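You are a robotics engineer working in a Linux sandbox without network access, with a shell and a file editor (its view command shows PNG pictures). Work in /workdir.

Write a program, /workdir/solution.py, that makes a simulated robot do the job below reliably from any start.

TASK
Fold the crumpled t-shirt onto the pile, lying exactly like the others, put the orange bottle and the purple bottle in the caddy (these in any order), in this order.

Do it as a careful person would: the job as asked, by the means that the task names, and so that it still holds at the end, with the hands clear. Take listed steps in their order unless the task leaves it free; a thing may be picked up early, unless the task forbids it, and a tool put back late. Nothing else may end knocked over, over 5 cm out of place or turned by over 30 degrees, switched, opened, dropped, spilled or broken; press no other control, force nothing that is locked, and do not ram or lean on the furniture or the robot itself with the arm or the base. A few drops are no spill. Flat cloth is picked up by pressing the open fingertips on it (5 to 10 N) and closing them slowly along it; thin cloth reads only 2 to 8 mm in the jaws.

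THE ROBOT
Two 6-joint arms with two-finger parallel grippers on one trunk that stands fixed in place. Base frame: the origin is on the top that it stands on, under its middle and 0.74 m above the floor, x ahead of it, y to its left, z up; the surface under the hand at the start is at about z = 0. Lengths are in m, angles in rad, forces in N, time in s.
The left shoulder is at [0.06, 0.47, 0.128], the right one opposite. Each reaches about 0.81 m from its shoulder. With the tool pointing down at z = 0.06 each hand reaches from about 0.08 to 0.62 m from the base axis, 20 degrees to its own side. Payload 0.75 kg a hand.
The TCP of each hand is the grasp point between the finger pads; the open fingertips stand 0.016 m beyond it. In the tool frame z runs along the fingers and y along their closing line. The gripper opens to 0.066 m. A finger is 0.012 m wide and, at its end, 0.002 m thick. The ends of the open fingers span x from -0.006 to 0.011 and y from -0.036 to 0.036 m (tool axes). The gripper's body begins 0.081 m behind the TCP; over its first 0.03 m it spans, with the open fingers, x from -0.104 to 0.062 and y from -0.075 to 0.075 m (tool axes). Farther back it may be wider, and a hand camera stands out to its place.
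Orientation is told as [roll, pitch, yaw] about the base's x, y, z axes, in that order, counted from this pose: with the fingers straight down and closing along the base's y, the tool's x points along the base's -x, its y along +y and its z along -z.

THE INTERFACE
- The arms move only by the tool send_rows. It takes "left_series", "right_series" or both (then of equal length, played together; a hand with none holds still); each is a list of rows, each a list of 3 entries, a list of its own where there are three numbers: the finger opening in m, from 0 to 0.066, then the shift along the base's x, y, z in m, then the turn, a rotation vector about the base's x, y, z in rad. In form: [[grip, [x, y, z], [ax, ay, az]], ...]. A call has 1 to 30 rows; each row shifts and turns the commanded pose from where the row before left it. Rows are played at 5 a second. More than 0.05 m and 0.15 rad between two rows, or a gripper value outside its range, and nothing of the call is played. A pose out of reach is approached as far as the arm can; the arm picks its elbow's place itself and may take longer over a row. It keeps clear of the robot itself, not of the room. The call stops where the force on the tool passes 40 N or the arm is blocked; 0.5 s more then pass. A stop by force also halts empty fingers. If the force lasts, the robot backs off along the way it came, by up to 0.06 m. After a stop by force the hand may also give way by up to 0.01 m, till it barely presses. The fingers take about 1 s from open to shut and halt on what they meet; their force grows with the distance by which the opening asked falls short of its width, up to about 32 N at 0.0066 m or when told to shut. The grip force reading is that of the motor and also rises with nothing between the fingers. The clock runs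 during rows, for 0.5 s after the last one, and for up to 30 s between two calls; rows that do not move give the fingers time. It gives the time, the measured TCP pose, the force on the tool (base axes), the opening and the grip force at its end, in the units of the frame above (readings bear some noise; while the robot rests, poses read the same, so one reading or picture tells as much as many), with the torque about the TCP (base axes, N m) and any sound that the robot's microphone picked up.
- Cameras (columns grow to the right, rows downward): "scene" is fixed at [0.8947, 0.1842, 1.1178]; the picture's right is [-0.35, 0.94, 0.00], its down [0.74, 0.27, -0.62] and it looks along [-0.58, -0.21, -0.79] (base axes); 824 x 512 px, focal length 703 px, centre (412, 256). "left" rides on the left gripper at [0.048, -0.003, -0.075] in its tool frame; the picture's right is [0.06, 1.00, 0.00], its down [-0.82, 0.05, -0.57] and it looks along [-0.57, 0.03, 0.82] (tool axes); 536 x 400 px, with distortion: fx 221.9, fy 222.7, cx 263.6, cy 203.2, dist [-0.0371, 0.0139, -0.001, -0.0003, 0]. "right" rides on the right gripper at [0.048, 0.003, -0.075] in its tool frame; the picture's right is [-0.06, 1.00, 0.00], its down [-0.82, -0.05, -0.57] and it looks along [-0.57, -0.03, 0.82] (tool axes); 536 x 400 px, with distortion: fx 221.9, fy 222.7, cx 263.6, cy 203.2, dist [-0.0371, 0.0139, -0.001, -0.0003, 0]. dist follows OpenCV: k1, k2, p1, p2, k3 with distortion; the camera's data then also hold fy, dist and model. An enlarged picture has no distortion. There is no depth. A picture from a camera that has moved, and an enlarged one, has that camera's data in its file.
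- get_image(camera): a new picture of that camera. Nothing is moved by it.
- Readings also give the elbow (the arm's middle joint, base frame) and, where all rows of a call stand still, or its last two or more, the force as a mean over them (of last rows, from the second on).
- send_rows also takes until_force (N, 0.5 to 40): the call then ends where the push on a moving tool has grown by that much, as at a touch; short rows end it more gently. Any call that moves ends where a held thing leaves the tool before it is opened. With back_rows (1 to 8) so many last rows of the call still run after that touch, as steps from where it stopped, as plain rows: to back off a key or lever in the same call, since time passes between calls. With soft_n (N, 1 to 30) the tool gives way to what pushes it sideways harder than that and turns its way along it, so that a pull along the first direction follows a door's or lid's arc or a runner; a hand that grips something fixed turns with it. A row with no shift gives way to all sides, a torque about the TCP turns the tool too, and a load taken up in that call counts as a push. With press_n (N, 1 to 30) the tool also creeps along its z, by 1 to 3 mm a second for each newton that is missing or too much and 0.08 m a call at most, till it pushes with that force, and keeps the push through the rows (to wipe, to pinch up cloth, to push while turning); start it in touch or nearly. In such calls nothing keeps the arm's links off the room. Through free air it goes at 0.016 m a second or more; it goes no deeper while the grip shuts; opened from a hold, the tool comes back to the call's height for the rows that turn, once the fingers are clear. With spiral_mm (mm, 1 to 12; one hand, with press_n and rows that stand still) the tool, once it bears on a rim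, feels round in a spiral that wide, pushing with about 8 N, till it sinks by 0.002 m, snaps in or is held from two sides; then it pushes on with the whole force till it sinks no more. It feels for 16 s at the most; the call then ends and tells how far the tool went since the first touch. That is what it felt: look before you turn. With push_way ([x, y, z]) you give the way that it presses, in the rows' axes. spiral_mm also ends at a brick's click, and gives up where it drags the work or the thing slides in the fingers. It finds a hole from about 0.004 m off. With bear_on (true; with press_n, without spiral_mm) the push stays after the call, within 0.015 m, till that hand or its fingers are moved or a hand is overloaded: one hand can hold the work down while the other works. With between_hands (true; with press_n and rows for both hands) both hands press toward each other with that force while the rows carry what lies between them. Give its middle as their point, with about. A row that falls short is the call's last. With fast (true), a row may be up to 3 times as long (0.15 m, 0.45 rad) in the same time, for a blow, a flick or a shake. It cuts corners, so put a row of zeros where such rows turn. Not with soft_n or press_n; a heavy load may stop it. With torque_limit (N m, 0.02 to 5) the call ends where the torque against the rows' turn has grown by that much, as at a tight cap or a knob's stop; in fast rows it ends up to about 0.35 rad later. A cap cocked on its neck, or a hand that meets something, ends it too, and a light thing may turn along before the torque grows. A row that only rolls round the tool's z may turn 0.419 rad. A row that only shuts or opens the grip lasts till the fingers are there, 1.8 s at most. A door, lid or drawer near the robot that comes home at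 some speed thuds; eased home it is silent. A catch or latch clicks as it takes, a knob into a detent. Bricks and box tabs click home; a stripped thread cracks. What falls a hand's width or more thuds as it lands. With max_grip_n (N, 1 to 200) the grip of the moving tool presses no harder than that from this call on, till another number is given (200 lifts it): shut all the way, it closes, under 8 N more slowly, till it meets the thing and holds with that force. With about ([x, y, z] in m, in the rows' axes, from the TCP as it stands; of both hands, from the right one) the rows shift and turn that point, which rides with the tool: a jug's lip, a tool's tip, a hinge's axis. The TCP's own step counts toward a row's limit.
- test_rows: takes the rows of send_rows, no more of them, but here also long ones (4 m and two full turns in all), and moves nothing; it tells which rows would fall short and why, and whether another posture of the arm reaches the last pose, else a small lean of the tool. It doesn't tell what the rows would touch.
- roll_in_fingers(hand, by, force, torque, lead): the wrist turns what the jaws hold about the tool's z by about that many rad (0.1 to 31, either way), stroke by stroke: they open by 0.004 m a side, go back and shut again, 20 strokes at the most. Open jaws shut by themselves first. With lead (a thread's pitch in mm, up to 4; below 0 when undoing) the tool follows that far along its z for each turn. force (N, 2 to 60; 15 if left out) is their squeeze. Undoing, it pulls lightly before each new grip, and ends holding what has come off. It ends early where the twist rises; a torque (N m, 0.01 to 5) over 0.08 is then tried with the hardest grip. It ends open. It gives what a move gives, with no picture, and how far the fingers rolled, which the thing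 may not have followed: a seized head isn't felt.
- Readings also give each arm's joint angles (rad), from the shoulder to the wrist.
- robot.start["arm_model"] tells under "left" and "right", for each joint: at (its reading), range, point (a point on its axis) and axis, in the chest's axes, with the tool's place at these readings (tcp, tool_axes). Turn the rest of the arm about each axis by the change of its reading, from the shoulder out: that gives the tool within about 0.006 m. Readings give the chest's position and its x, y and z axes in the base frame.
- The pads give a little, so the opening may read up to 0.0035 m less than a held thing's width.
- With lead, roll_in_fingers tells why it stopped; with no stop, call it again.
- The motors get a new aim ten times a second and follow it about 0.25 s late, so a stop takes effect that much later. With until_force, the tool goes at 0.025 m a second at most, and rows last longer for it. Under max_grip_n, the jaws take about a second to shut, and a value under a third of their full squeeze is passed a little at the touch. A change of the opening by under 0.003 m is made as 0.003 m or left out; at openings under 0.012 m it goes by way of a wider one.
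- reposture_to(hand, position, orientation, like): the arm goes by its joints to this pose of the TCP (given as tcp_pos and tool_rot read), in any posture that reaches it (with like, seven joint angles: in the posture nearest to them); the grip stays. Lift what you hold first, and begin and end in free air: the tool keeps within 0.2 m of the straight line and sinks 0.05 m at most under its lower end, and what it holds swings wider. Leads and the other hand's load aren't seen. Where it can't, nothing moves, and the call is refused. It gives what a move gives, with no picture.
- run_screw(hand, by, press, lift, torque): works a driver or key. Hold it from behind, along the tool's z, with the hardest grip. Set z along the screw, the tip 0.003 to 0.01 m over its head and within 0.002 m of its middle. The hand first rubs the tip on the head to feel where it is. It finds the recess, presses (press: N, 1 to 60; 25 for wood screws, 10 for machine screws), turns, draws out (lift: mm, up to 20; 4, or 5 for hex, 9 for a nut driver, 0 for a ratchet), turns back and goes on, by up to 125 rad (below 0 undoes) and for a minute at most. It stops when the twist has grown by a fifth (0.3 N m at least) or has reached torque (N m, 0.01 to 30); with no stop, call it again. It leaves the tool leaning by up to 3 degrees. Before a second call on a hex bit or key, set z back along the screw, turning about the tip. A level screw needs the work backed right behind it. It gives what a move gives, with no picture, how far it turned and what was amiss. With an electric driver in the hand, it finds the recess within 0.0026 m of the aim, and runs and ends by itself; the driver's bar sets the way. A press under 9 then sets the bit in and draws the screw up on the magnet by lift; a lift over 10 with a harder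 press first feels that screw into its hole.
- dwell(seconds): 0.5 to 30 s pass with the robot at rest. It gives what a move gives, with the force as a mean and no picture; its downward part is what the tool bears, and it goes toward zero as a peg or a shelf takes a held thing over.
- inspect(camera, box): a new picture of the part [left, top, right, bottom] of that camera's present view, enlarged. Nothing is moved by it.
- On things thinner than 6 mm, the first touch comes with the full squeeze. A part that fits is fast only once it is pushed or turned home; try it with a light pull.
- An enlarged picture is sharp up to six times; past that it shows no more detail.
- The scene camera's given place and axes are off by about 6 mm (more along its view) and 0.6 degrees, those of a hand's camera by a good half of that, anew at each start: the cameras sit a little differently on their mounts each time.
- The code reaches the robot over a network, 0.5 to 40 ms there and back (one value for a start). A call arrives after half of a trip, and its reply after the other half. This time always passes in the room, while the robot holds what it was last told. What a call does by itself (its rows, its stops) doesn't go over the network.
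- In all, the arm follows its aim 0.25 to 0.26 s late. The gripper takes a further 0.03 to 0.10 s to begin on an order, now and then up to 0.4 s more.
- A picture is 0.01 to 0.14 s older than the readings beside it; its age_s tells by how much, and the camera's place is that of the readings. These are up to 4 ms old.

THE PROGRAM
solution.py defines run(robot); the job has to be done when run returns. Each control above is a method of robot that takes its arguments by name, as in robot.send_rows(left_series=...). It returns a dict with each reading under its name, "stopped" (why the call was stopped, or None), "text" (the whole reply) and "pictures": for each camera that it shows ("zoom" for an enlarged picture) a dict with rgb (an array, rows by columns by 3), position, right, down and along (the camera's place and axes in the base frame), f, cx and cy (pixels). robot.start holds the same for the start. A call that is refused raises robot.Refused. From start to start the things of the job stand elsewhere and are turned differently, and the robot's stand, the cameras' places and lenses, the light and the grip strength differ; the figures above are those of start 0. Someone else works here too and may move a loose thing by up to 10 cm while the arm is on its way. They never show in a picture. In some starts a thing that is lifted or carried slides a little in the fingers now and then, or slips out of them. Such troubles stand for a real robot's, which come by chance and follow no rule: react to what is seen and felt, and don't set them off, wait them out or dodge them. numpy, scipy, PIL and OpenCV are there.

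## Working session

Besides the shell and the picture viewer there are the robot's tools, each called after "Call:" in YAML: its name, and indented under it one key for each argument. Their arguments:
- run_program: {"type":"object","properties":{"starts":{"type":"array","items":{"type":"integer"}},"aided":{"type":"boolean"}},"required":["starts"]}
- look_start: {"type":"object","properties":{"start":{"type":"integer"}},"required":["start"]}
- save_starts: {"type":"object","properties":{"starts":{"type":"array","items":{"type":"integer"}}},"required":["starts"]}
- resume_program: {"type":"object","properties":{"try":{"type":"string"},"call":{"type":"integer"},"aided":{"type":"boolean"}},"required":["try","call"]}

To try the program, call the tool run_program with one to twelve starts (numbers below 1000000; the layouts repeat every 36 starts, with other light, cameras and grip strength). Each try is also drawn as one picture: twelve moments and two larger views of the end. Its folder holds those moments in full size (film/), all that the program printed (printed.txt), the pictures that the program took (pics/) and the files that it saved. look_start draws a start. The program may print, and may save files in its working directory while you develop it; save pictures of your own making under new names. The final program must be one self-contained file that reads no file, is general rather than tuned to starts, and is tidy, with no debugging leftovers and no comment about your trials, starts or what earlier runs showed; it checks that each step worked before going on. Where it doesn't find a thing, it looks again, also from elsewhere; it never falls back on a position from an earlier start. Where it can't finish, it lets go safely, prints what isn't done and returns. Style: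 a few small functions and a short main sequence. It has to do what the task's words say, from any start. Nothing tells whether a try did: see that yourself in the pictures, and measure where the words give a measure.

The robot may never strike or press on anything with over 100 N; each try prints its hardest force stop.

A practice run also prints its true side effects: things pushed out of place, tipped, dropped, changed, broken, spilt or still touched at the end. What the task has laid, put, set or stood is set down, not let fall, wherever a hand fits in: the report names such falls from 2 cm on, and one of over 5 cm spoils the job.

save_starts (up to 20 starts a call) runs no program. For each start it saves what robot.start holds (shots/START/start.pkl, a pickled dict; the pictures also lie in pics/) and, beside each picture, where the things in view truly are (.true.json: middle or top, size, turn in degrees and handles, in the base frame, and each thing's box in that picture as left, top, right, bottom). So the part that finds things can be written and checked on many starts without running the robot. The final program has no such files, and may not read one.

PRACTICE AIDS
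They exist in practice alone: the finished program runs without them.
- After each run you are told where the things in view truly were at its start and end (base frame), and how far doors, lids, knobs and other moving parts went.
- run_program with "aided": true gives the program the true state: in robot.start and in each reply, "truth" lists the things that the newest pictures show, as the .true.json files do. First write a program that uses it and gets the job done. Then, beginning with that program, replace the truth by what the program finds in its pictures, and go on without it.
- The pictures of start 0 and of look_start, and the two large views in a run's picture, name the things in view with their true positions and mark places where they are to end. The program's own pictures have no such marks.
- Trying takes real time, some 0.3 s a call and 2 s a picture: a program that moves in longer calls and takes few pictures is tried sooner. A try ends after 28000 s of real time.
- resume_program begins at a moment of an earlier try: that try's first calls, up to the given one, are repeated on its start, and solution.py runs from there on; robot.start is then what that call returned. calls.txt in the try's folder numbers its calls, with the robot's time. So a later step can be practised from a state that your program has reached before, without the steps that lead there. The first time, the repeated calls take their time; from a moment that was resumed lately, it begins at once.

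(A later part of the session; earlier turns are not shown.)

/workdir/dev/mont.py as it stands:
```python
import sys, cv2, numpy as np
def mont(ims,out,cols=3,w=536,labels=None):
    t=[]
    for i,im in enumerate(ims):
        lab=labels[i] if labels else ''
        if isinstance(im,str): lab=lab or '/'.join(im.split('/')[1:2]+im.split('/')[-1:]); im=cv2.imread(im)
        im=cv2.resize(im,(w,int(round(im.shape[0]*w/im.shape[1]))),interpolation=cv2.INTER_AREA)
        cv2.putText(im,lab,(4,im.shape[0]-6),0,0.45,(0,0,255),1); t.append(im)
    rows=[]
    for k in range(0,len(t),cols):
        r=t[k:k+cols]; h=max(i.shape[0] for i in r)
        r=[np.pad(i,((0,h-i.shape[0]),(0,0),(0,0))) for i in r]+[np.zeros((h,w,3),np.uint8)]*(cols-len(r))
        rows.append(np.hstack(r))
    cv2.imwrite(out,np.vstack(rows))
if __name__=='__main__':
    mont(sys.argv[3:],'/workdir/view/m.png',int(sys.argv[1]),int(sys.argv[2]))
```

Call:
run_program:
  starts: [0,1,2,6,10,11,14,20,25,29,31,33]
  aided: true

```text
start 0: the program ran to its end; ended at 319 s after 192 calls; force stops 0; side effects: none; picture: runs/033_start0/film.png
truly, at the start (base frame, m): painting t-shirt middle [0.289, 0.098, 0.032], its own corners (two of the hem, then the upper outer ends) [[0.367, 0.082, 0.001], [0.295, 0.093, 0.001], [0.267, 0.207, 0.001], [0.322, 0.009, 0.001]], the middle of its top edge [0.213, 0.142, 0.005], 21% lying open; orange bottle middle [0.415, -0.182, 0.044], turned 152.0 degrees; paint caddy top [0.241, -0.174, 0.004], turned 84.0 degrees; purple bottle middle [0.416, -0.314, 0.044], turned -143.0 degrees; caddy middle [0.241, -0.174, 0.02], turned 84.0 degrees
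truly, at the end (base frame, m): painting t-shirt middle [0.403, 0.551, 0.064], its own corners (two of the hem, then the upper outer ends) [[0.344, 0.52, 0.054], [0.304, 0.644, 0.058], [0.392, 0.529, 0.08], [0.402, 0.568, 0.06]], the middle of its top edge [0.288, 0.535, 0.051], 29% lying open; orange bottle middle [0.247, -0.145, 0.048], turned -144.0 degrees; paint caddy top [0.241, -0.174, 0.004], turned 84.0 degrees; purple bottle middle [0.243, -0.201, 0.048], turned -79.0 degrees; folded t-shirt middle [0.361, 0.561, 0.039], turned 90.0 degrees; caddy middle [0.241, -0.174, 0.02], turned 84.0 degrees; folded t-shirt middle [0.353, 0.56, 0.018], turned 88.0 degrees; shirt board middle [0.357, 0.558, 0.004], turned 89.0 degrees
> board [ 0.356  0.554 -0.435] [ 0.31   0.303 -8.   ] [ 0.333  0.299 -9.131]
> true corners [[-82, 63], [-57, -104], [130, 81], [140, -86]] neck [-73, -25] top 0.093 open 0.28

start 1: the program ran to its end; ended at 323 s after 191 calls; force stops 0; side effects: none; picture: runs/033_start1/film.png
truly, at the start (base frame, m): painting t-shirt middle [0.272, 0.044, 0.032], its own corners (two of the hem, then the upper outer ends) [[0.349, 0.064, 0.001], [0.279, 0.042, 0.001], [0.205, 0.133, 0.001], [0.341, -0.021, 0.001]], the middle of its top edge [0.185, 0.051, 0.005], 20% lying open; orange bottle middle [0.444, -0.199, 0.044], turned 108.0 degrees; paint caddy top [0.286, -0.271, 0.004], turned -86.0 degrees; purple bottle middle [0.389, -0.338, 0.044], turned -79.0 degrees; folded t-shirt middle [0.35, 0.497, 0.039], turned 80.0 degrees; folded t-shirt middle [0.342, 0.503, 0.018], turned 79.0 degrees; shirt board middle [0.345, 0.495, 0.004], turned 79.0 degrees; caddy middle [0.286, -0.271, 0.02], turned -86.0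 degrees
truly, at the end (base frame, m): painting t-shirt middle [0.382, 0.494, 0.067], its own corners (two of the hem, then the upper outer ends) [[0.343, 0.493, 0.056], [0.341, 0.577, 0.061], [0.356, 0.511, 0.061], [0.374, 0.466, 0.074]], the middle of its top edge [0.251, 0.51, 0.051], 28% lying open; orange bottle middle [0.286, -0.238, 0.048], turned -179.0 degrees; paint caddy top [0.286, -0.271, 0.004], turned -86.0 degrees; purple bottle middle [0.29, -0.295, 0.048], turned 24.0 degrees; folded t-shirt middle [0.347, 0.505, 0.039], turned 81.0 degrees; caddy middle [0.286, -0.271, 0.02], turned -86.0 degrees; folded t-shirt middle [0.339, 0.511, 0.018], turned 79.0 degrees; shirt board middle [0.342, 0.503, 0.004], turned 80.0 degrees
> board [  0.354   0.495 -11.247] [ 0.29   0.246 -8.   ] [ 0.306  0.241 -9.028]
> true corners [[-96, 66], [-83, -89], [128, 75], [132, -83]] neck [-94, -11] top 0.096 open 0.28

start 2: the program ran to its end; ended at 314 s after 192 calls; force stops 0; side effects: none; picture: runs/033_start2/film.png
truly, at the start (base frame, m): painting t-shirt middle [0.261, 0.126, 0.032], its own corners (two of the hem, then the upper outer ends) [[0.34, 0.133, 0.001], [0.268, 0.122, 0.001], [0.207, 0.223, 0.001], [0.319, 0.051, 0.001]], the middle of its top edge [0.175, 0.145, 0.005], 21% lying open; orange bottle middle [0.436, -0.185, 0.044], turned 84.0 degrees; paint caddy top [0.263, -0.24, 0.004], turned -50.0 degrees; purple bottle middle [0.408, -0.296, 0.044], turned 133.0 degrees; caddy middle [0.263, -0.24, 0.02], turned -50.0 degrees
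truly, at the end (base frame, m): painting t-shirt middle [0.332, 0.534, 0.064], its own corners (two of the hem, then the upper outer ends) [[0.293, 0.459, 0.053], [0.257, 0.6, 0.052], [0.3, 0.528, 0.055], [0.307, 0.461, 0.072]], the middle of its top edge [0.199, 0.53, 0.05], 31% lying open; orange bottle middle [0.28, -0.261, 0.048], turned 13.0 degrees; paint caddy top [0.264, -0.24, 0.004], turned -50.0 degrees; purple bottle middle [0.244, -0.221, 0.048], turned 82.0 degrees; folded t-shirt middle [0.316, 0.525, 0.039], turned 102.0 degrees; caddy middle [0.264, -0.24, 0.02], turned -50.0 degrees; folded t-shirt middle [0.307, 0.516, 0.018], turned 100.0 degrees; shirt board middle [0.313, 0.521, 0.004], turned 100.0 degrees
> board [0.318 0.51  9.324] [ 0.32   0.288 -8.   ] [ 0.32   0.303 -9.388]
> true corners [[-113, -62], [-97, 106], [119, -75], [120, 88]] neck [-113, 28] top 0.089 open 0.31

start 6: the program ran to its end; ended at 297 s after 176 calls; force stops 0; side effects: none; picture: runs/033_start6/film.png
truly, at the start (base frame, m): painting t-shirt middle [0.239, 0.181, 0.032], its own corners (two of the hem, then the upper outer ends) [[0.318, 0.181, 0.001], [0.245, 0.177, 0.001], [0.195, 0.283, 0.001], [0.29, 0.101, 0.001]], the middle of its top edge [0.156, 0.208, 0.005], 21% lying open; orange bottle middle [0.361, -0.21, 0.044], turned -163.0 degrees; paint caddy top [0.229, -0.238, 0.004], turned 97.0 degrees; purple bottle middle [0.353, -0.302, 0.044], turned -3.0 degrees; caddy middle [0.229, -0.238, 0.02], turned 97.0 degrees
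truly, at the end (base frame, m): painting t-shirt middle [0.418, 0.518, 0.065], its own corners (two of the hem, then the upper outer ends) [[0.386, 0.527, 0.06], [0.362, 0.621, 0.051], [0.385, 0.503, 0.072], [0.37, 0.468, 0.051]], the middle of its top edge [0.283, 0.529, 0.051], 30% lying open; orange bottle middle [0.45, -0.332, 0.044], turned 176.0 degrees; paint caddy top [0.229, -0.238, 0.004], turned 97.0 degrees; purple bottle middle [0.353, -0.302, 0.044], turned -3.0 degrees; folded t-shirt middle [0.385, 0.531, 0.039], turned 79.0 degrees; caddy middle [0.229, -0.238, 0.02], turned 97.0 degrees; folded t-shirt middle [0.377, 0.535, 0.018], turned 78.0 degrees; shirt board middle [0.38, 0.529, 0.004], turned 78.0 degrees
> board [  0.387   0.531 -14.822] [  0.3     0.295 -12.   ] [  0.325   0.288 -13.1  ]
> true corners [[-90, -92], [-89, 78], [124, 86], [135, -87]] neck [-99, -21] top 0.091 open 0.3
FAILED 176 a move was cut short (stopped in row 3 (right hand): the held thing left the tool; the commanded pose is now the measured one)

start 10: the program ran to its end; ended at 56 s after 41 calls; force stops 0; side effects: paint shirt is still touched; picture: runs/033_start10/film.png
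truly, at the start (base frame, m): painting t-shirt middle [0.348, 0.175, 0.032], its own corners (two of the hem, then the upper outer ends) [[0.419, 0.212, 0.001], [0.356, 0.175, 0.001], [0.262, 0.246, 0.001], [0.43, 0.128, 0.001]], the middle of its top edge [0.262, 0.162, 0.005], 21% lying open; orange bottle middle [0.442, -0.206, 0.044], turned 46.0 degrees; paint caddy top [0.269, -0.187, 0.004], turned 123.0 degrees; purple bottle middle [0.426, -0.299, 0.044], turned -87.0 degrees; caddy middle [0.269, -0.187, 0.02], turned 123.0 degrees
truly, at the end (base frame, m): painting t-shirt middle [0.35, 0.178, 0.029], its own corners (two of the hem, then the upper outer ends) [[0.419, 0.214, 0.001], [0.356, 0.176, 0.001], [0.255, 0.232, 0.0], [0.437, 0.137, 0.001]], the middle of its top edge [0.262, 0.161, 0.005], 20% lying open; orange bottle middle [0.333, -0.315, 0.044], turned -45.0 degrees; paint caddy top [0.269, -0.187, 0.004], turned 123.0 degrees; purple bottle middle [0.426, -0.299, 0.044], turned -87.0 degrees; folded t-shirt middle [0.335, 0.509, 0.018], turned 99.0 degrees; shirt board middle [0.34, 0.515, 0.004], turned 100.0 degrees; folded t-shirt middle [0.344, 0.519, 0.039], turned 101.0 degrees; caddy middle [0.269, -0.187, 0.02], turned 123.0 degrees
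FAILED 41 the cloth is not in the fingers

start 11: the program ran to its end; ended at 296 s after 160 calls; force stops 0; side effects: none; picture: runs/033_start11/film.png
truly, at the start (base frame, m): painting t-shirt middle [0.271, 0.149, 0.032], its own corners (two of the hem, then the upper outer ends) [[0.351, 0.139, 0.001], [0.278, 0.145, 0.001], [0.241, 0.256, 0.001], [0.312, 0.063, 0.001]], the middle of its top edge [0.193, 0.188, 0.005], 21% lying open; orange bottle middle [0.421, -0.157, 0.044], turned 163.0 degrees; paint caddy top [0.259, -0.226, 0.004], turned 99.0 degrees; purple bottle middle [0.39, -0.302, 0.044], turned -106.0 degrees; caddy middle [0.259, -0.226, 0.02], turned 99.0 degrees
truly, at the end (base frame, m): painting t-shirt middle [0.383, 0.533, 0.065], its own corners (two of the hem, then the upper outer ends) [[0.32, 0.463, 0.053], [0.321, 0.566, 0.058], [0.364, 0.562, 0.06], [0.38, 0.49, 0.069]], the middle of its top edge [0.248, 0.534, 0.051], 31% lying open; orange bottle middle [0.494, -0.327, 0.044], turned 164.0 degrees; paint caddy top [0.259, -0.226, 0.004], turned 99.0 degrees; purple bottle middle [0.39, -0.302, 0.044], turned -106.0 degrees; folded t-shirt middle [0.361, 0.532, 0.039], turned 93.0 degrees; folded t-shirt middle [0.351, 0.528, 0.018], turned 91.0 degrees; shirt board middle [0.357, 0.529, 0.004], turned 92.0 degrees; caddy middle [0.259, -0.226, 0.02], turned 99.0 degrees
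> board [0.389 0.529 2.545] [ 0.33   0.258 -8.   ] [  0.327   0.262 -10.118]
> true corners [[-126, -45], [-103, 89], [114, 98], [126, -85]] neck [-113, 8] top 0.089 open 0.31
FAILED 160 a move was cut short (["row 9 (row 9: the arm would meet the robot's body; short by 0.011 m and 0.0 rad)"])

start 14: the program ran to its end; ended at 260 s after 154 calls; force stops 0; side effects: none; picture: runs/033_start14/film.png
truly, at the start (base frame, m): painting t-shirt middle [0.217, 0.073, 0.032], its own corners (two of the hem, then the upper outer ends) [[0.288, 0.11, 0.001], [0.225, 0.073, 0.001], [0.131, 0.144, 0.001], [0.299, 0.026, 0.001]], the middle of its top edge [0.131, 0.059, 0.005], 21% lying open; orange bottle middle [0.362, -0.279, 0.044], turned 124.0 degrees; paint caddy top [0.208, -0.322, 0.004], turned 75.0 degrees; purple bottle middle [0.314, -0.393, 0.044], turned 63.0 degrees; folded t-shirt middle [0.335, 0.422, 0.039], turned 72.0 degrees; folded t-shirt middle [0.328, 0.423, 0.018], turned 70.0 degrees; shirt board middle [0.33, 0.421, 0.004], turned 71.0 degrees; caddy middle [0.208, -0.322, 0.02], turned 75.0 degrees
truly, at the end (base frame, m): painting t-shirt middle [0.362, 0.416, 0.063], its own corners (two of the hem, then the upper outer ends) [[0.271, 0.374, 0.055], [0.34, 0.499, 0.059], [0.362, 0.454, 0.064], [0.309, 0.405, 0.051]], the middle of its top edge [0.236, 0.465, 0.052], 32% lying open; orange bottle middle [0.417, -0.353, 0.044], turned 124.0 degrees; paint caddy top [0.208, -0.322, 0.004], turned 75.0 degrees; purple bottle middle [0.314, -0.393, 0.044], turned 63.0 degrees; folded t-shirt middle [0.335, 0.428, 0.018], turned 70.0 degrees; shirt board middle [0.337, 0.427, 0.004], turned 71.0 degrees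; folded t-shirt middle [0.342, 0.428, 0.039], turned 72.0 degrees; caddy middle [0.208, -0.322, 0.02], turned 75.0 degrees
> board [  0.335   0.416 -19.463] [  0.29   0.26 -12.  ] [  0.296   0.263 -12.36 ]
> true corners [[-104, -89], [-101, 90], [121, -91], [128, 75]] neck [-112, 2] top 0.085 open 0.32
FAILED 154 a move was cut short (["row 22 (row 22: the arm would meet the robot's body; short by 0.001 m and 0.105 rad)"])

start 20: the program ran to its end; ended at 37 s after 31 calls; force stops 0; side effects: none; picture: runs/033_start20/film.png
truly, at the start (base frame, m): painting t-shirt middle [0.321, -0.028, 0.032], its own corners (two of the hem, then the upper outer ends) [[0.401, -0.024, 0.001], [0.328, -0.032, 0.001], [0.271, 0.071, 0.001], [0.377, -0.105, 0.001]], the middle of its top edge [0.237, -0.006, 0.005], 21% lying open; orange bottle middle [0.442, -0.286, 0.044], turned -38.0 degrees; paint caddy top [0.282, -0.269, 0.004], turned 59.0 degrees; purple bottle middle [0.417, -0.356, 0.044], turned -109.0 degrees; folded t-shirt middle [0.306, 0.423, 0.039], turned 76.0 degrees; folded t-shirt middle [0.299, 0.426, 0.018], turned 75.0 degrees; shirt board middle [0.301, 0.421, 0.004], turned 75.0 degrees; caddy middle [0.282, -0.269, 0.02], turned 59.0 degrees
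truly, at the end (base frame, m): painting t-shirt middle [0.321, -0.028, 0.032], its own corners (two of the hem, then the upper outer ends) [[0.401, -0.024, 0.001], [0.328, -0.032, 0.001], [0.271, 0.071, 0.001], [0.377, -0.105, 0.001]], the middle of its top edge [0.237, -0.006, 0.005], 21% lying open; orange bottle middle [0.39, -0.328, 0.019], turned -49.0 degrees; paint caddy top [0.282, -0.269, 0.004], turned 59.0 degrees; purple bottle middle [0.417, -0.356, 0.044], turned -109.0 degrees; caddy middle [0.282, -0.269, 0.02], turned 59.0 degrees; folded t-shirt middle [0.306, 0.423, 0.039], turned 76.0 degrees; folded t-shirt middle [0.299, 0.426, 0.018], turned 75.0 degrees; shirt board middle [0.301, 0.421, 0.004], turned 75.0 degrees
FAILED 31 a move was cut short (stopped in row 6 (right hand): the held thing left the tool; the commanded pose is now the measured one)

start 25: the program ran to its end; ended at 209 s after 120 calls; force stops 0; side effects: paint shirt is still touched; picture: runs/033_start25/film.png
truly, at the start (base frame, m): painting t-shirt middle [0.14, 0.128, 0.032], its own corners (two of the hem, then the upper outer ends) [[0.212, 0.161, 0.001], [0.147, 0.128, 0.001], [0.058, 0.203, 0.001], [0.219, 0.076, 0.001]], the middle of its top edge [0.053, 0.119, 0.005], 20% lying open; orange bottle middle [0.336, -0.13, 0.044], turned -177.0 degrees; paint caddy top [0.132, -0.25, 0.004], turned 97.0 degrees; purple bottle middle [0.279, -0.255, 0.044], turned 136.0 degrees; caddy middle [0.132, -0.25, 0.02], turned 97.0 degrees
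truly, at the end (base frame, m): painting t-shirt middle [0.318, 0.028, 0.001], its own corners (two of the hem, then the upper outer ends) [[0.098, -0.127, 0.002], [0.086, 0.173, 0.012], [0.424, 0.273, 0.007], [0.442, -0.206, 0.002]], the middle of its top edge [0.48, 0.038, -0.041], 94% lying open; orange bottle middle [0.368, -0.323, 0.044], turned -178.0 degrees; paint caddy top [0.132, -0.25, 0.004], turned 97.0 degrees; purple bottle middle [0.265, -0.34, 0.044], turned 126.0 degrees; caddy middle [0.132, -0.25, 0.02], turned 97.0 degrees; folded t-shirt middle [0.294, 0.527, 0.018], turned 97.0 degrees; shirt board middle [0.3, 0.533, 0.004], turned 97.0 degrees
FAILED 120 the shirt does not lie flat

start 29: the program ran to its end; ended at 230 s after 138 calls; force stops 0; side effects: shirt board was pushed out of place; picture: runs/033_start29/film.png
truly, at the start (base frame, m): painting t-shirt middle [0.237, 0.206, 0.032], its own corners (two of the hem, then the upper outer ends) [[0.312, 0.235, 0.001], [0.245, 0.205, 0.001], [0.159, 0.285, 0.001], [0.314, 0.15, 0.001]], the middle of its top edge [0.15, 0.202, 0.005], 21% lying open; orange bottle middle [0.407, -0.131, 0.044], turned 167.0 degrees; paint caddy top [0.223, -0.268, 0.004], turned 37.0 degrees; purple bottle middle [0.384, -0.272, 0.044], turned 92.0 degrees; caddy middle [0.223, -0.268, 0.02], turned 37.0 degrees
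truly, at the end (base frame, m): painting t-shirt middle [0.386, 0.043, 0.013], its own corners (two of the hem, then the upper outer ends) [[0.484, -0.02, 0.016], [0.48, 0.066, 0.006], [0.388, 0.025, 0.011], [0.366, 0.05, 0.018]], the middle of its top edge [0.506, 0.046, 0.002], 29% lying open; orange bottle middle [0.448, -0.336, 0.044], turned 164.0 degrees; paint caddy top [0.223, -0.268, 0.004], turned 37.0 degrees; purple bottle middle [0.32, -0.334, 0.044], turned 22.0 degrees; folded t-shirt middle [0.3, 0.294, 0.039], turned 81.0 degrees; folded t-shirt middle [0.293, 0.3, 0.018], turned 80.0 degrees; shirt board middle [0.296, 0.291, 0.004], turned 80.0 degrees; caddy middle [0.223, -0.268, 0.02], turned 37.0 degrees
FAILED 138 a move was cut short (["row 9 (row 9: the arm would meet the robot's body; short by 0.007 m and 0.0 rad)"])

start 31: the program ran to its end; ended at 246 s after 136 calls; force stops 0; side effects: shirt board was pushed out of place; paint shirt is still touched; picture: runs/033_start31/film.png
truly, at the start (base frame, m): painting t-shirt middle [0.299, 0.202, 0.032], its own corners (two of the hem, then the upper outer ends) [[0.375, 0.177, 0.001], [0.304, 0.197, 0.001], [0.29, 0.313, 0.001], [0.322, 0.11, 0.001]], the middle of its top edge [0.229, 0.255, 0.005], 21% lying open; orange bottle middle [0.412, -0.141, 0.044], turned -180.0 degrees; paint caddy top [0.279, -0.194, 0.004], turned -103.0 degrees; purple bottle middle [0.432, -0.292, 0.044], turned 49.0 degrees; caddy middle [0.279, -0.194, 0.02], turned -103.0 degrees
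truly, at the end (base frame, m): painting t-shirt middle [0.355, 0.329, 0.066], its own corners (two of the hem, then the upper outer ends) [[0.31, 0.284, 0.053], [0.266, 0.402, 0.055], [0.343, 0.361, 0.069], [0.351, 0.3, 0.071]], the middle of its top edge [0.228, 0.324, 0.051], 27% lying open; orange bottle middle [0.346, -0.344, 0.044], turned -120.0 degrees; paint caddy top [0.279, -0.194, 0.004], turned -103.0 degrees; purple bottle middle [0.432, -0.292, 0.044], turned 49.0 degrees; folded t-shirt middle [0.318, 0.333, 0.039], turned 89.0 degrees; folded t-shirt middle [0.31, 0.332, 0.018], turned 88.0 degrees; shirt board middle [0.314, 0.33, 0.004], turned 88.0 degrees
> board [  0.36    0.547 -24.327] [ 0.34  0.32 -4.  ] [ 0.306  0.322 -4.947]
FAILED 136 a move was cut short (['row 7 (row 7: joint 2 at its end (1 is at the shoulder); short by 0.005 m and 0.052 rad)'])

start 33: the program ran to its end; ended at 37 s after 31 calls; force stops 0; side effects: orange bottle is still touched; picture: runs/033_start33/film.png
truly, at the start (base frame, m): painting t-shirt middle [0.276, 0.149, 0.032], its own corners (two of the hem, then the upper outer ends) [[0.35, 0.119, 0.001], [0.28, 0.143, 0.001], [0.273, 0.26, 0.001], [0.293, 0.056, 0.001]], the middle of its top edge [0.209, 0.205, 0.005], 21% lying open; orange bottle middle [0.411, -0.157, 0.044], turned 93.0 degrees; paint caddy top [0.259, -0.178, 0.004], turned 111.0 degrees; purple bottle middle [0.379, -0.256, 0.044], turned 118.0 degrees; caddy middle [0.259, -0.178, 0.02], turned 111.0 degrees
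truly, at the end (base frame, m): painting t-shirt middle [0.276, 0.149, 0.032], its own corners (two of the hem, then the upper outer ends) [[0.35, 0.119, 0.001], [0.28, 0.143, 0.001], [0.273, 0.26, 0.001], [0.293, 0.056, 0.001]], the middle of its top edge [0.209, 0.205, 0.005], 21% lying open; orange bottle middle [0.442, -0.228, 0.044], turned 95.0 degrees; paint caddy top [0.259, -0.178, 0.004], turned 111.0 degrees; purple bottle middle [0.379, -0.256, 0.044], turned 118.0 degrees; caddy middle [0.259, -0.178, 0.02], turned 111.0 degrees; folded t-shirt middle [0.334, 0.519, 0.039], turned 96.0 degrees; folded t-shirt middle [0.324, 0.512, 0.018], turned 95.0 degrees; shirt board middle [0.33, 0.516, 0.004], turned 96.0 degrees
FAILED 31 a move was cut short (stopped in row 5 (right hand): the held thing left the tool; the commanded pose is now the measured one)
```

```bash
cd /workdir; for s in 0 1 2 6 11 14 25 29 31; do echo $s $(ls runs/033_start$s/top*.png | wc -l); grep -h "^flat\|^fold" runs/033_start$s/log.txt | sed 's/array//g; s/np.float64//g; s/\(\.[0-9][0-9][0-9]\)[0-9]*/\1/g' | cut -c1-130; done; f=""; for s in 0 1 2 6; do f="$f $(ls runs/033_start$s/top*.png | tail -n 6 | tr '\n' ' ')"; done; python3 dev/mont.py 6 320 $f
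```

```text
0 7
flat? {'left': ([0.18, 0.25]), 'right': ([ 0.206, -0.038])} [0.461 0.201] [0.285 0.349] 0.289
flat? {'left': ([0.092, 0.21 ]), 'right': ([ 0.098, -0.084])} [0.524 0.059] [0.458 0.449] 0.294
fold [0.524 0.059] -0.5 {'left': (0.143), 'right': (0.156)}
fold [0.515 0.063] -0.5 {'left': (0.181), 'right': (0.188)}
1 7
flat? {'left': ([0.208, 0.168]), 'right': ([ 0.172, -0.122])} [0.477 0.128] [0.272 0.394] 0.292
flat? {'left': ([0.1  , 0.168]), 'right': ([ 0.09 , -0.118])} [0.525 0.015] [0.452 0.455] 0.286
fold [0.525 0.015] -1.3 {'left': (0.140), 'right': (0.154)}
fold [0.513 0.016] -1.3 {'left': (0.180), 'right': (0.179)}
2 7
flat? {'left': ([0.178, 0.246]), 'right': ([ 0.14 , -0.046])} [0.456 0.039] [0.347 0.327] 0.294
flat? {'left': ([0.096, 0.18 ]), 'right': ([ 0.096, -0.126])} [0.534 0.038] [0.46  0.468] 0.306
fold [0.534 0.038] 1.4 {'left': (0.149), 'right': (0.152)}
fold [0.52  0.032] 1.4 {'left': (0.187), 'right': (0.165)}
6 8
flat? {'left': ([0.184, 0.236]), 'right': ([ 0.15, -0.05])} [0.453 0.04 ] [0.333 0.316] 0.288
flat? {'left': ([0.09 , 0.172]), 'right': ([ 0.088, -0.118])} [0.525 0.024] [0.459 0.459] 0.29
fold [0.525 0.024] -0.4 {'left': (0.143), 'right': (0.154)}
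fold [0.516 0.029] -0.4 {'left': (0.174), 'right': (0.173)}
fold [0.512 0.071] -0.4 {'left': (0.032), 'right': (0.121)}
11 7
flat? {'left': ([0.186, 0.26 ]), 'right': ([ 0.14 , -0.046])} [0.463 0.041] [0.353 0.335] 0.309
flat? {'left': ([0.098, 0.178]), 'right': ([ 0.1  , -0.132])} [0.539 0.037] [0.463 0.47 ] 0.31
fold [0.539 0.037] 1.8 {'left': (0.155), 'right': (0.152)}
fold [0.523 0.04 ] 1.8 {'left': (0.178), 'right': (0.172)}
14 7
flat? {'left': ([0.184, 0.158]), 'right': ([ 0.204, -0.132])} [0.468 0.029] [0.312 0.309] 0.291
flat? {'left': ([0.096, 0.178]), 'right': ([ 0.088, -0.11 ])} [0.525 0.019] [0.458 0.456] 0.288
fold [0.525 0.019] -2.0 {'left': (0.145), 'right': (0.156)}
fold [0.51  0.014] -2.0 {'left': (0.187), 'right': (0.182)}
25 6
flat? {'left': ([0.206, 0.18 ]), 'right': ([ 0.178, -0.106])} [0.469 0.116] [0.271 0.366] 0.287
flat? {'left': ([0.092, 0.168]), 'right': ([ 0.094, -0.122])} [ 0.485 -0.006] [0.43  0.408] 0.29
flat? {'left': ([0.094, 0.168]), 'right': ([ 0.104, -0.126])} [ 0.481 -0.017] [0.429 0.392] 0.294
flat? {'left': ([0.096, 0.172]), 'right': ([ 0.096, -0.122])} [ 0.478 -0.013] [0.424 0.397] 0.294
flat? {'left': ([0.096, 0.172]), 'right': ([ 0.1  , -0.122])} [ 0.479 -0.003] [0.421 0.397] 0.294
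29 6
flat? {'left': ([0.186, 0.224]), 'right': ([ 0.142, -0.064])} [0.451 0.017] [0.336 0.319] 0.291
flat? {'left': ([0.094, 0.178]), 'right': ([ 0.098, -0.126])} [0.531 0.042] [0.458 0.464] 0.304
fold [0.531 0.042] 2.1 {'left': (0.154), 'right': (0.150)}
fold [0.513 0.042] 2.1 {'left': (0.211), 'right': (0.187)}
31 6
flat? {'left': ([0.188, 0.29 ]), 'right': ([ 0.142, -0.008])} [0.453 0.087] [0.334 0.325] 0.302
flat? {'left': ([0.088, 0.214]), 'right': ([ 0.084, -0.07 ])} [0.526 0.08 ] [0.458 0.467] 0.284
fold [0.526 0.08 ] 1.0 {'left': (0.146), 'right': (0.151)}
fold [0.51  0.081] 1.0 {'left': (0.179), 'right': (0.164)}
```

View /workdir/view/m.png

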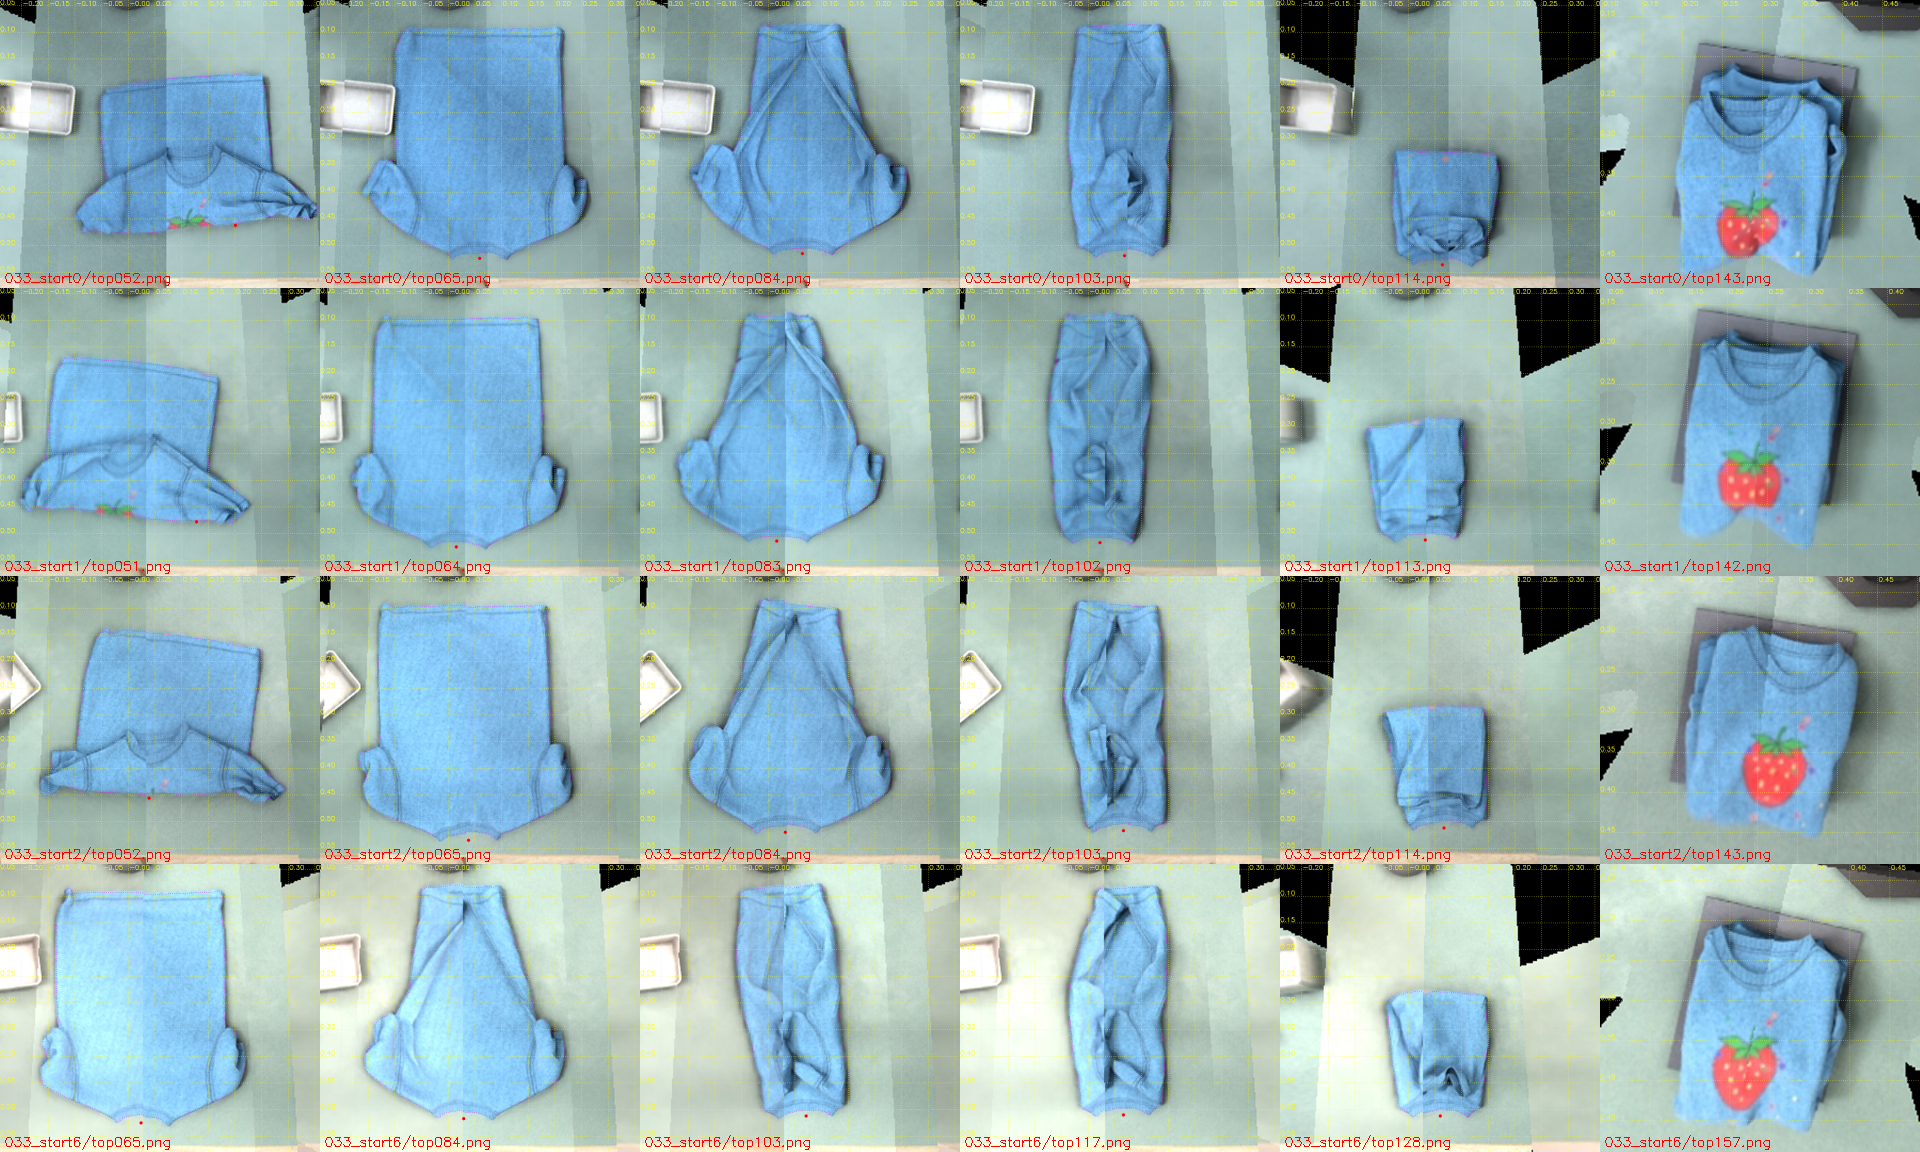

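```bash
cd /workdir && f=""; for s in 11 14; do f="$f $(ls runs/033_start$s/top*.png | tail -n 6 | tr '\n' ' ')"; done;  for s in 29 31 25; do f="$f $(ls runs/033_start$s/top*.png | tail -n 6 | tr '\n' ' ')"; done; python3 dev/mont.py 6 320 $f
```

```text
(no output)
```

View /workdir/view/m.png

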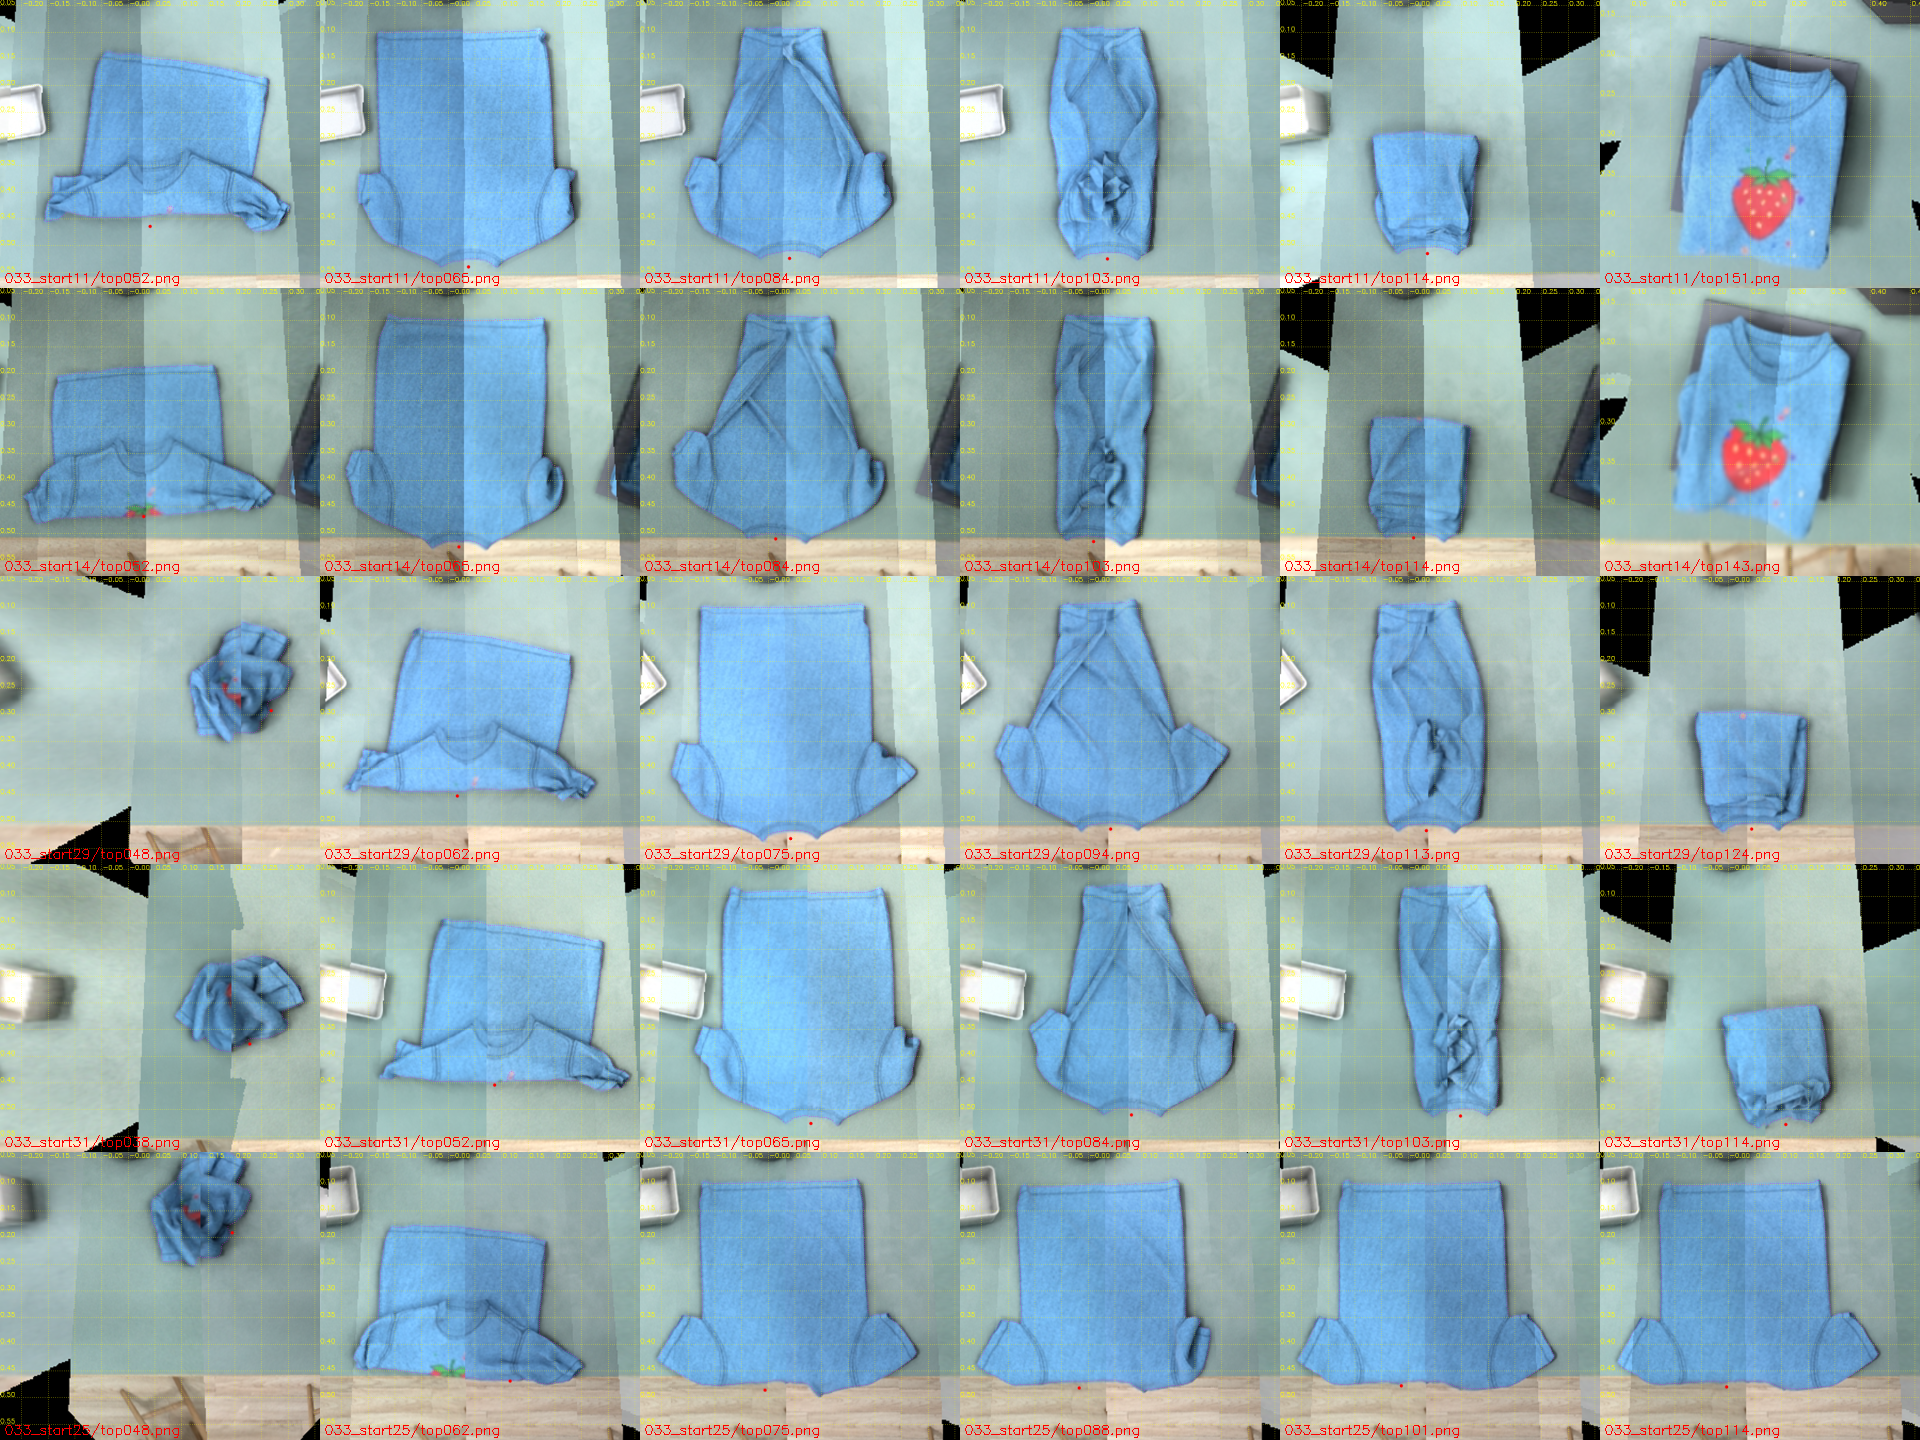

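```bash
cd /workdir && for s in 10 11 14 29 31 6 20 33; do echo "== $s"; grep -v "truth\|FAILED" runs/033_start$s/log.txt | tail -n 5 | cut -c1-260; done
```

```text
== 10
[35] make_room.set_bottle_down:629 t=44.1 w=119 | r [ 333 -313  139] F[ 1  0 -3] g0.0559 
[36] shirt_outline.look:395 t=48.9 w=127 | l [354 362 288] F[-3  1 -3] g0.066 | r [359 -15 293] F[-5 -6 -5] g0.0648 
[39] spread_by_cuffs.pinch:721 t=52.1 w=143 | l [272 224  21] F[0 0 2] g0.0365 | r [436 117  15] F[-1 -3  1] g0.036 
[40] spread_by_cuffs.pinch:722 t=53.2 w=164 | l [271 222   3] F[0 0 2] g0.0365 | r [440 123  12] F[-6 -8  7] g0.036 
[41] spread_by_cuffs.pinch:723 t=55.5 w=230 | l [273 222   1] F[ 1 -2  9] g0.0041 | r [438 128  11] F[-5 -7  8] g0.0 
== 11
[154] slide_pile.push_board:545 t=286.8 w=2156 | l [388 420   1] F[ 4 -3  0] g0.0659 
[155] slide_pile.push_board:546 t=288.4 w=2170 | l [395 378 165] F[ 0 -1 -2] g0.0659 
[156] find_board.look:395 t=291.7 w=2175 | l [274 448 316] F[ 1  0 -2] g0.0659 
[158] find_board.look:395 t=293.2 w=2179 | l [264 599 314] F[-2 -2 -3] g0.0659 
[160] slide_pile.push_board:543 t=296.0 w=2185 | l [198 532  53] F[0 0 2] g0.0659 {'left hand out of reach, approached as far as the arm can': "row 9 (row 9: the arm would meet the robot's body; short by 0.011 m and 0.0 rad)"}
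== 14
[148] find_board.look:395 t=247.8 w=1863 | l [198 383 314] F[ 0  0 -4] g0.0659 
[150] find_board.look:395 t=249.4 w=1866 | l [247 526 314] F[-2  0 -4] g0.0659 
[152] slide_pile.push_board:543 t=253.8 w=1872 | l [203 280  18] F[ 0 -1  1] g0.0659 
[153] slide_pile.push_board:544 t=254.9 w=1873 | l [204 281   0] F[-2 -2 14] g0.0655 
[154] slide_pile.push_board:545 t=259.9 w=1889 | l [185 359  13] F[ 8 -5  6] g0.0659 {'left hand out of reach, approached as far as the arm can': "row 22 (row 22: the arm would meet the robot's body; short by 0.001 m and 0.105 rad)"}
== 29
[132] slide_pile.push_board:545 t=220.6 w=1712 | l [349 386   7] F[-6  2  4] g0.0657 
[133] slide_pile.push_board:546 t=222.1 w=1715 | l [363 429 162] F[ 1  1 -2] g0.0657 
[134] find_board.look:395 t=225.5 w=1719 | l [212 222 316] F[-1  3 -4] g0.0657 
[136] find_board.look:395 t=227.1 w=1721 | l [233 367 312] F[ 2 -1  3] g0.0657 
[138] slide_pile.push_board:543 t=229.8 w=1726 | l [146 320  47] F[0 1 2] g0.0657 {'left hand out of reach, approached as far as the arm can': "row 9 (row 9: the arm would meet the robot's body; short by 0.007 m and 0.0 rad)"}
== 31
[132] run.lay_on_pile:868 t=233.4 w=1970 | l [188 410 327] F[ 2 -3  3] g0.0065 | r [171 259 332] F[-1 -8 -3] g0.0065 
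[133] run.lay_on_pile:870 t=236.7 w=1998 | l [331 397 142] F[-3 -2  0] g0.0065 | r [321 246 148] F[-3 -6  0] g0.0065 
[134] run.lay_on_pile:871 t=238.4 w=2014 | l [399 391  75] F[-4 -1  0] g0.0065 | r [383 245  78] F[-4 -3  4] g0.0065 
[135] lay_on_pile.unroll:735 t=244.1 w=2075 | l [403 391  73] F[-2  0  0] g0.0163 | r [394 242  72] F[-2 -2  2] g0.0162 
[136] lay_on_pile.unroll:736 t=246.2 w=2100 | l [440 389  82] F[-4  0  0] g0.0598 | r [421 242  96] F[-5 -6  6] g0.0601 {'right hand out of reach, approached as far as the arm can': 'row 7 (row 7: joint 2 at its end (1 is at the shoulder); short by 0.005 m and
== 6
[171] hover_over_bottle.look:395 t=292.1 w=2060 | r [ 449 -323  134] F[-5 -2 -2] g0.0659 
[173] stow_bottle.pick_bottle:615 t=292.9 w=2062 | r [ 459 -321  110] F[2 1 1] g0.0659 
[174] stow_bottle.pick_bottle:616 t=294.1 w=2063 | r [ 457 -325   34] F[1 1 2] g0.0659 
[175] stow_bottle.pick_bottle:617 t=295.4 w=2065 | r [ 454 -324   31] F[-3  0 -1] g0.0367 
[176] run.stow_bottle:693 t=296.6 w=2066 | r [ 456 -324  141] F[ 0  0 -3] g0.0 {'stopped': 'stopped in row 3 (right hand): the held thing left the tool; the commanded pose is now the measured one', 'stopped in row 3 (right hand)': 'the held thing left the tool
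== 20
[26] hover_over_bottle.look:395 t=31.6 w=107 | r [ 436 -287  131] F[-4 -2  0] g0.0659 
[28] make_room.pick_bottle:615 t=32.4 w=111 | r [ 441 -287  109] F[0 0 3] g0.0659 
[29] make_room.pick_bottle:616 t=33.5 w=112 | r [ 438 -288   37] F[1 0 2] g0.0659 
[30] make_room.pick_bottle:617 t=34.9 w=115 | r [ 437 -289   34] F[-1 -1  3] g0.0367 
[31] run.make_room:665 t=36.5 w=118 | r [ 449 -318  143] F[ 0  1 -2] g0.0 {'stopped': 'stopped in row 6 (right hand): the held thing left the tool; the commanded pose is now the measured one', 'stopped in row 6 (right hand)': 'the held thing left the tool; the
== 33
[26] hover_over_bottle.look:395 t=32.0 w=95 | r [ 403 -158  130] F[-4 -5 -2] g0.066 
[28] make_room.pick_bottle:615 t=32.8 w=98 | r [ 413 -149  110] F[0 0 2] g0.066 
[29] make_room.pick_bottle:616 t=33.9 w=100 | r [ 413 -153   35] F[0 1 2] g0.066 
[30] make_room.pick_bottle:617 t=35.5 w=102 | r [ 413 -152   34] F[2 2 7] g0.0366 
[31] run.make_room:665 t=37.4 w=106 | r [ 446 -222   71] F[-1 -2 -2] g0.0211 {'stopped': 'stopped in row 5 (right hand): the held thing left the tool; the commanded pose is now the measured one', 'stopped in row 5 (right hand)': 'the held thing left the tool; 
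```

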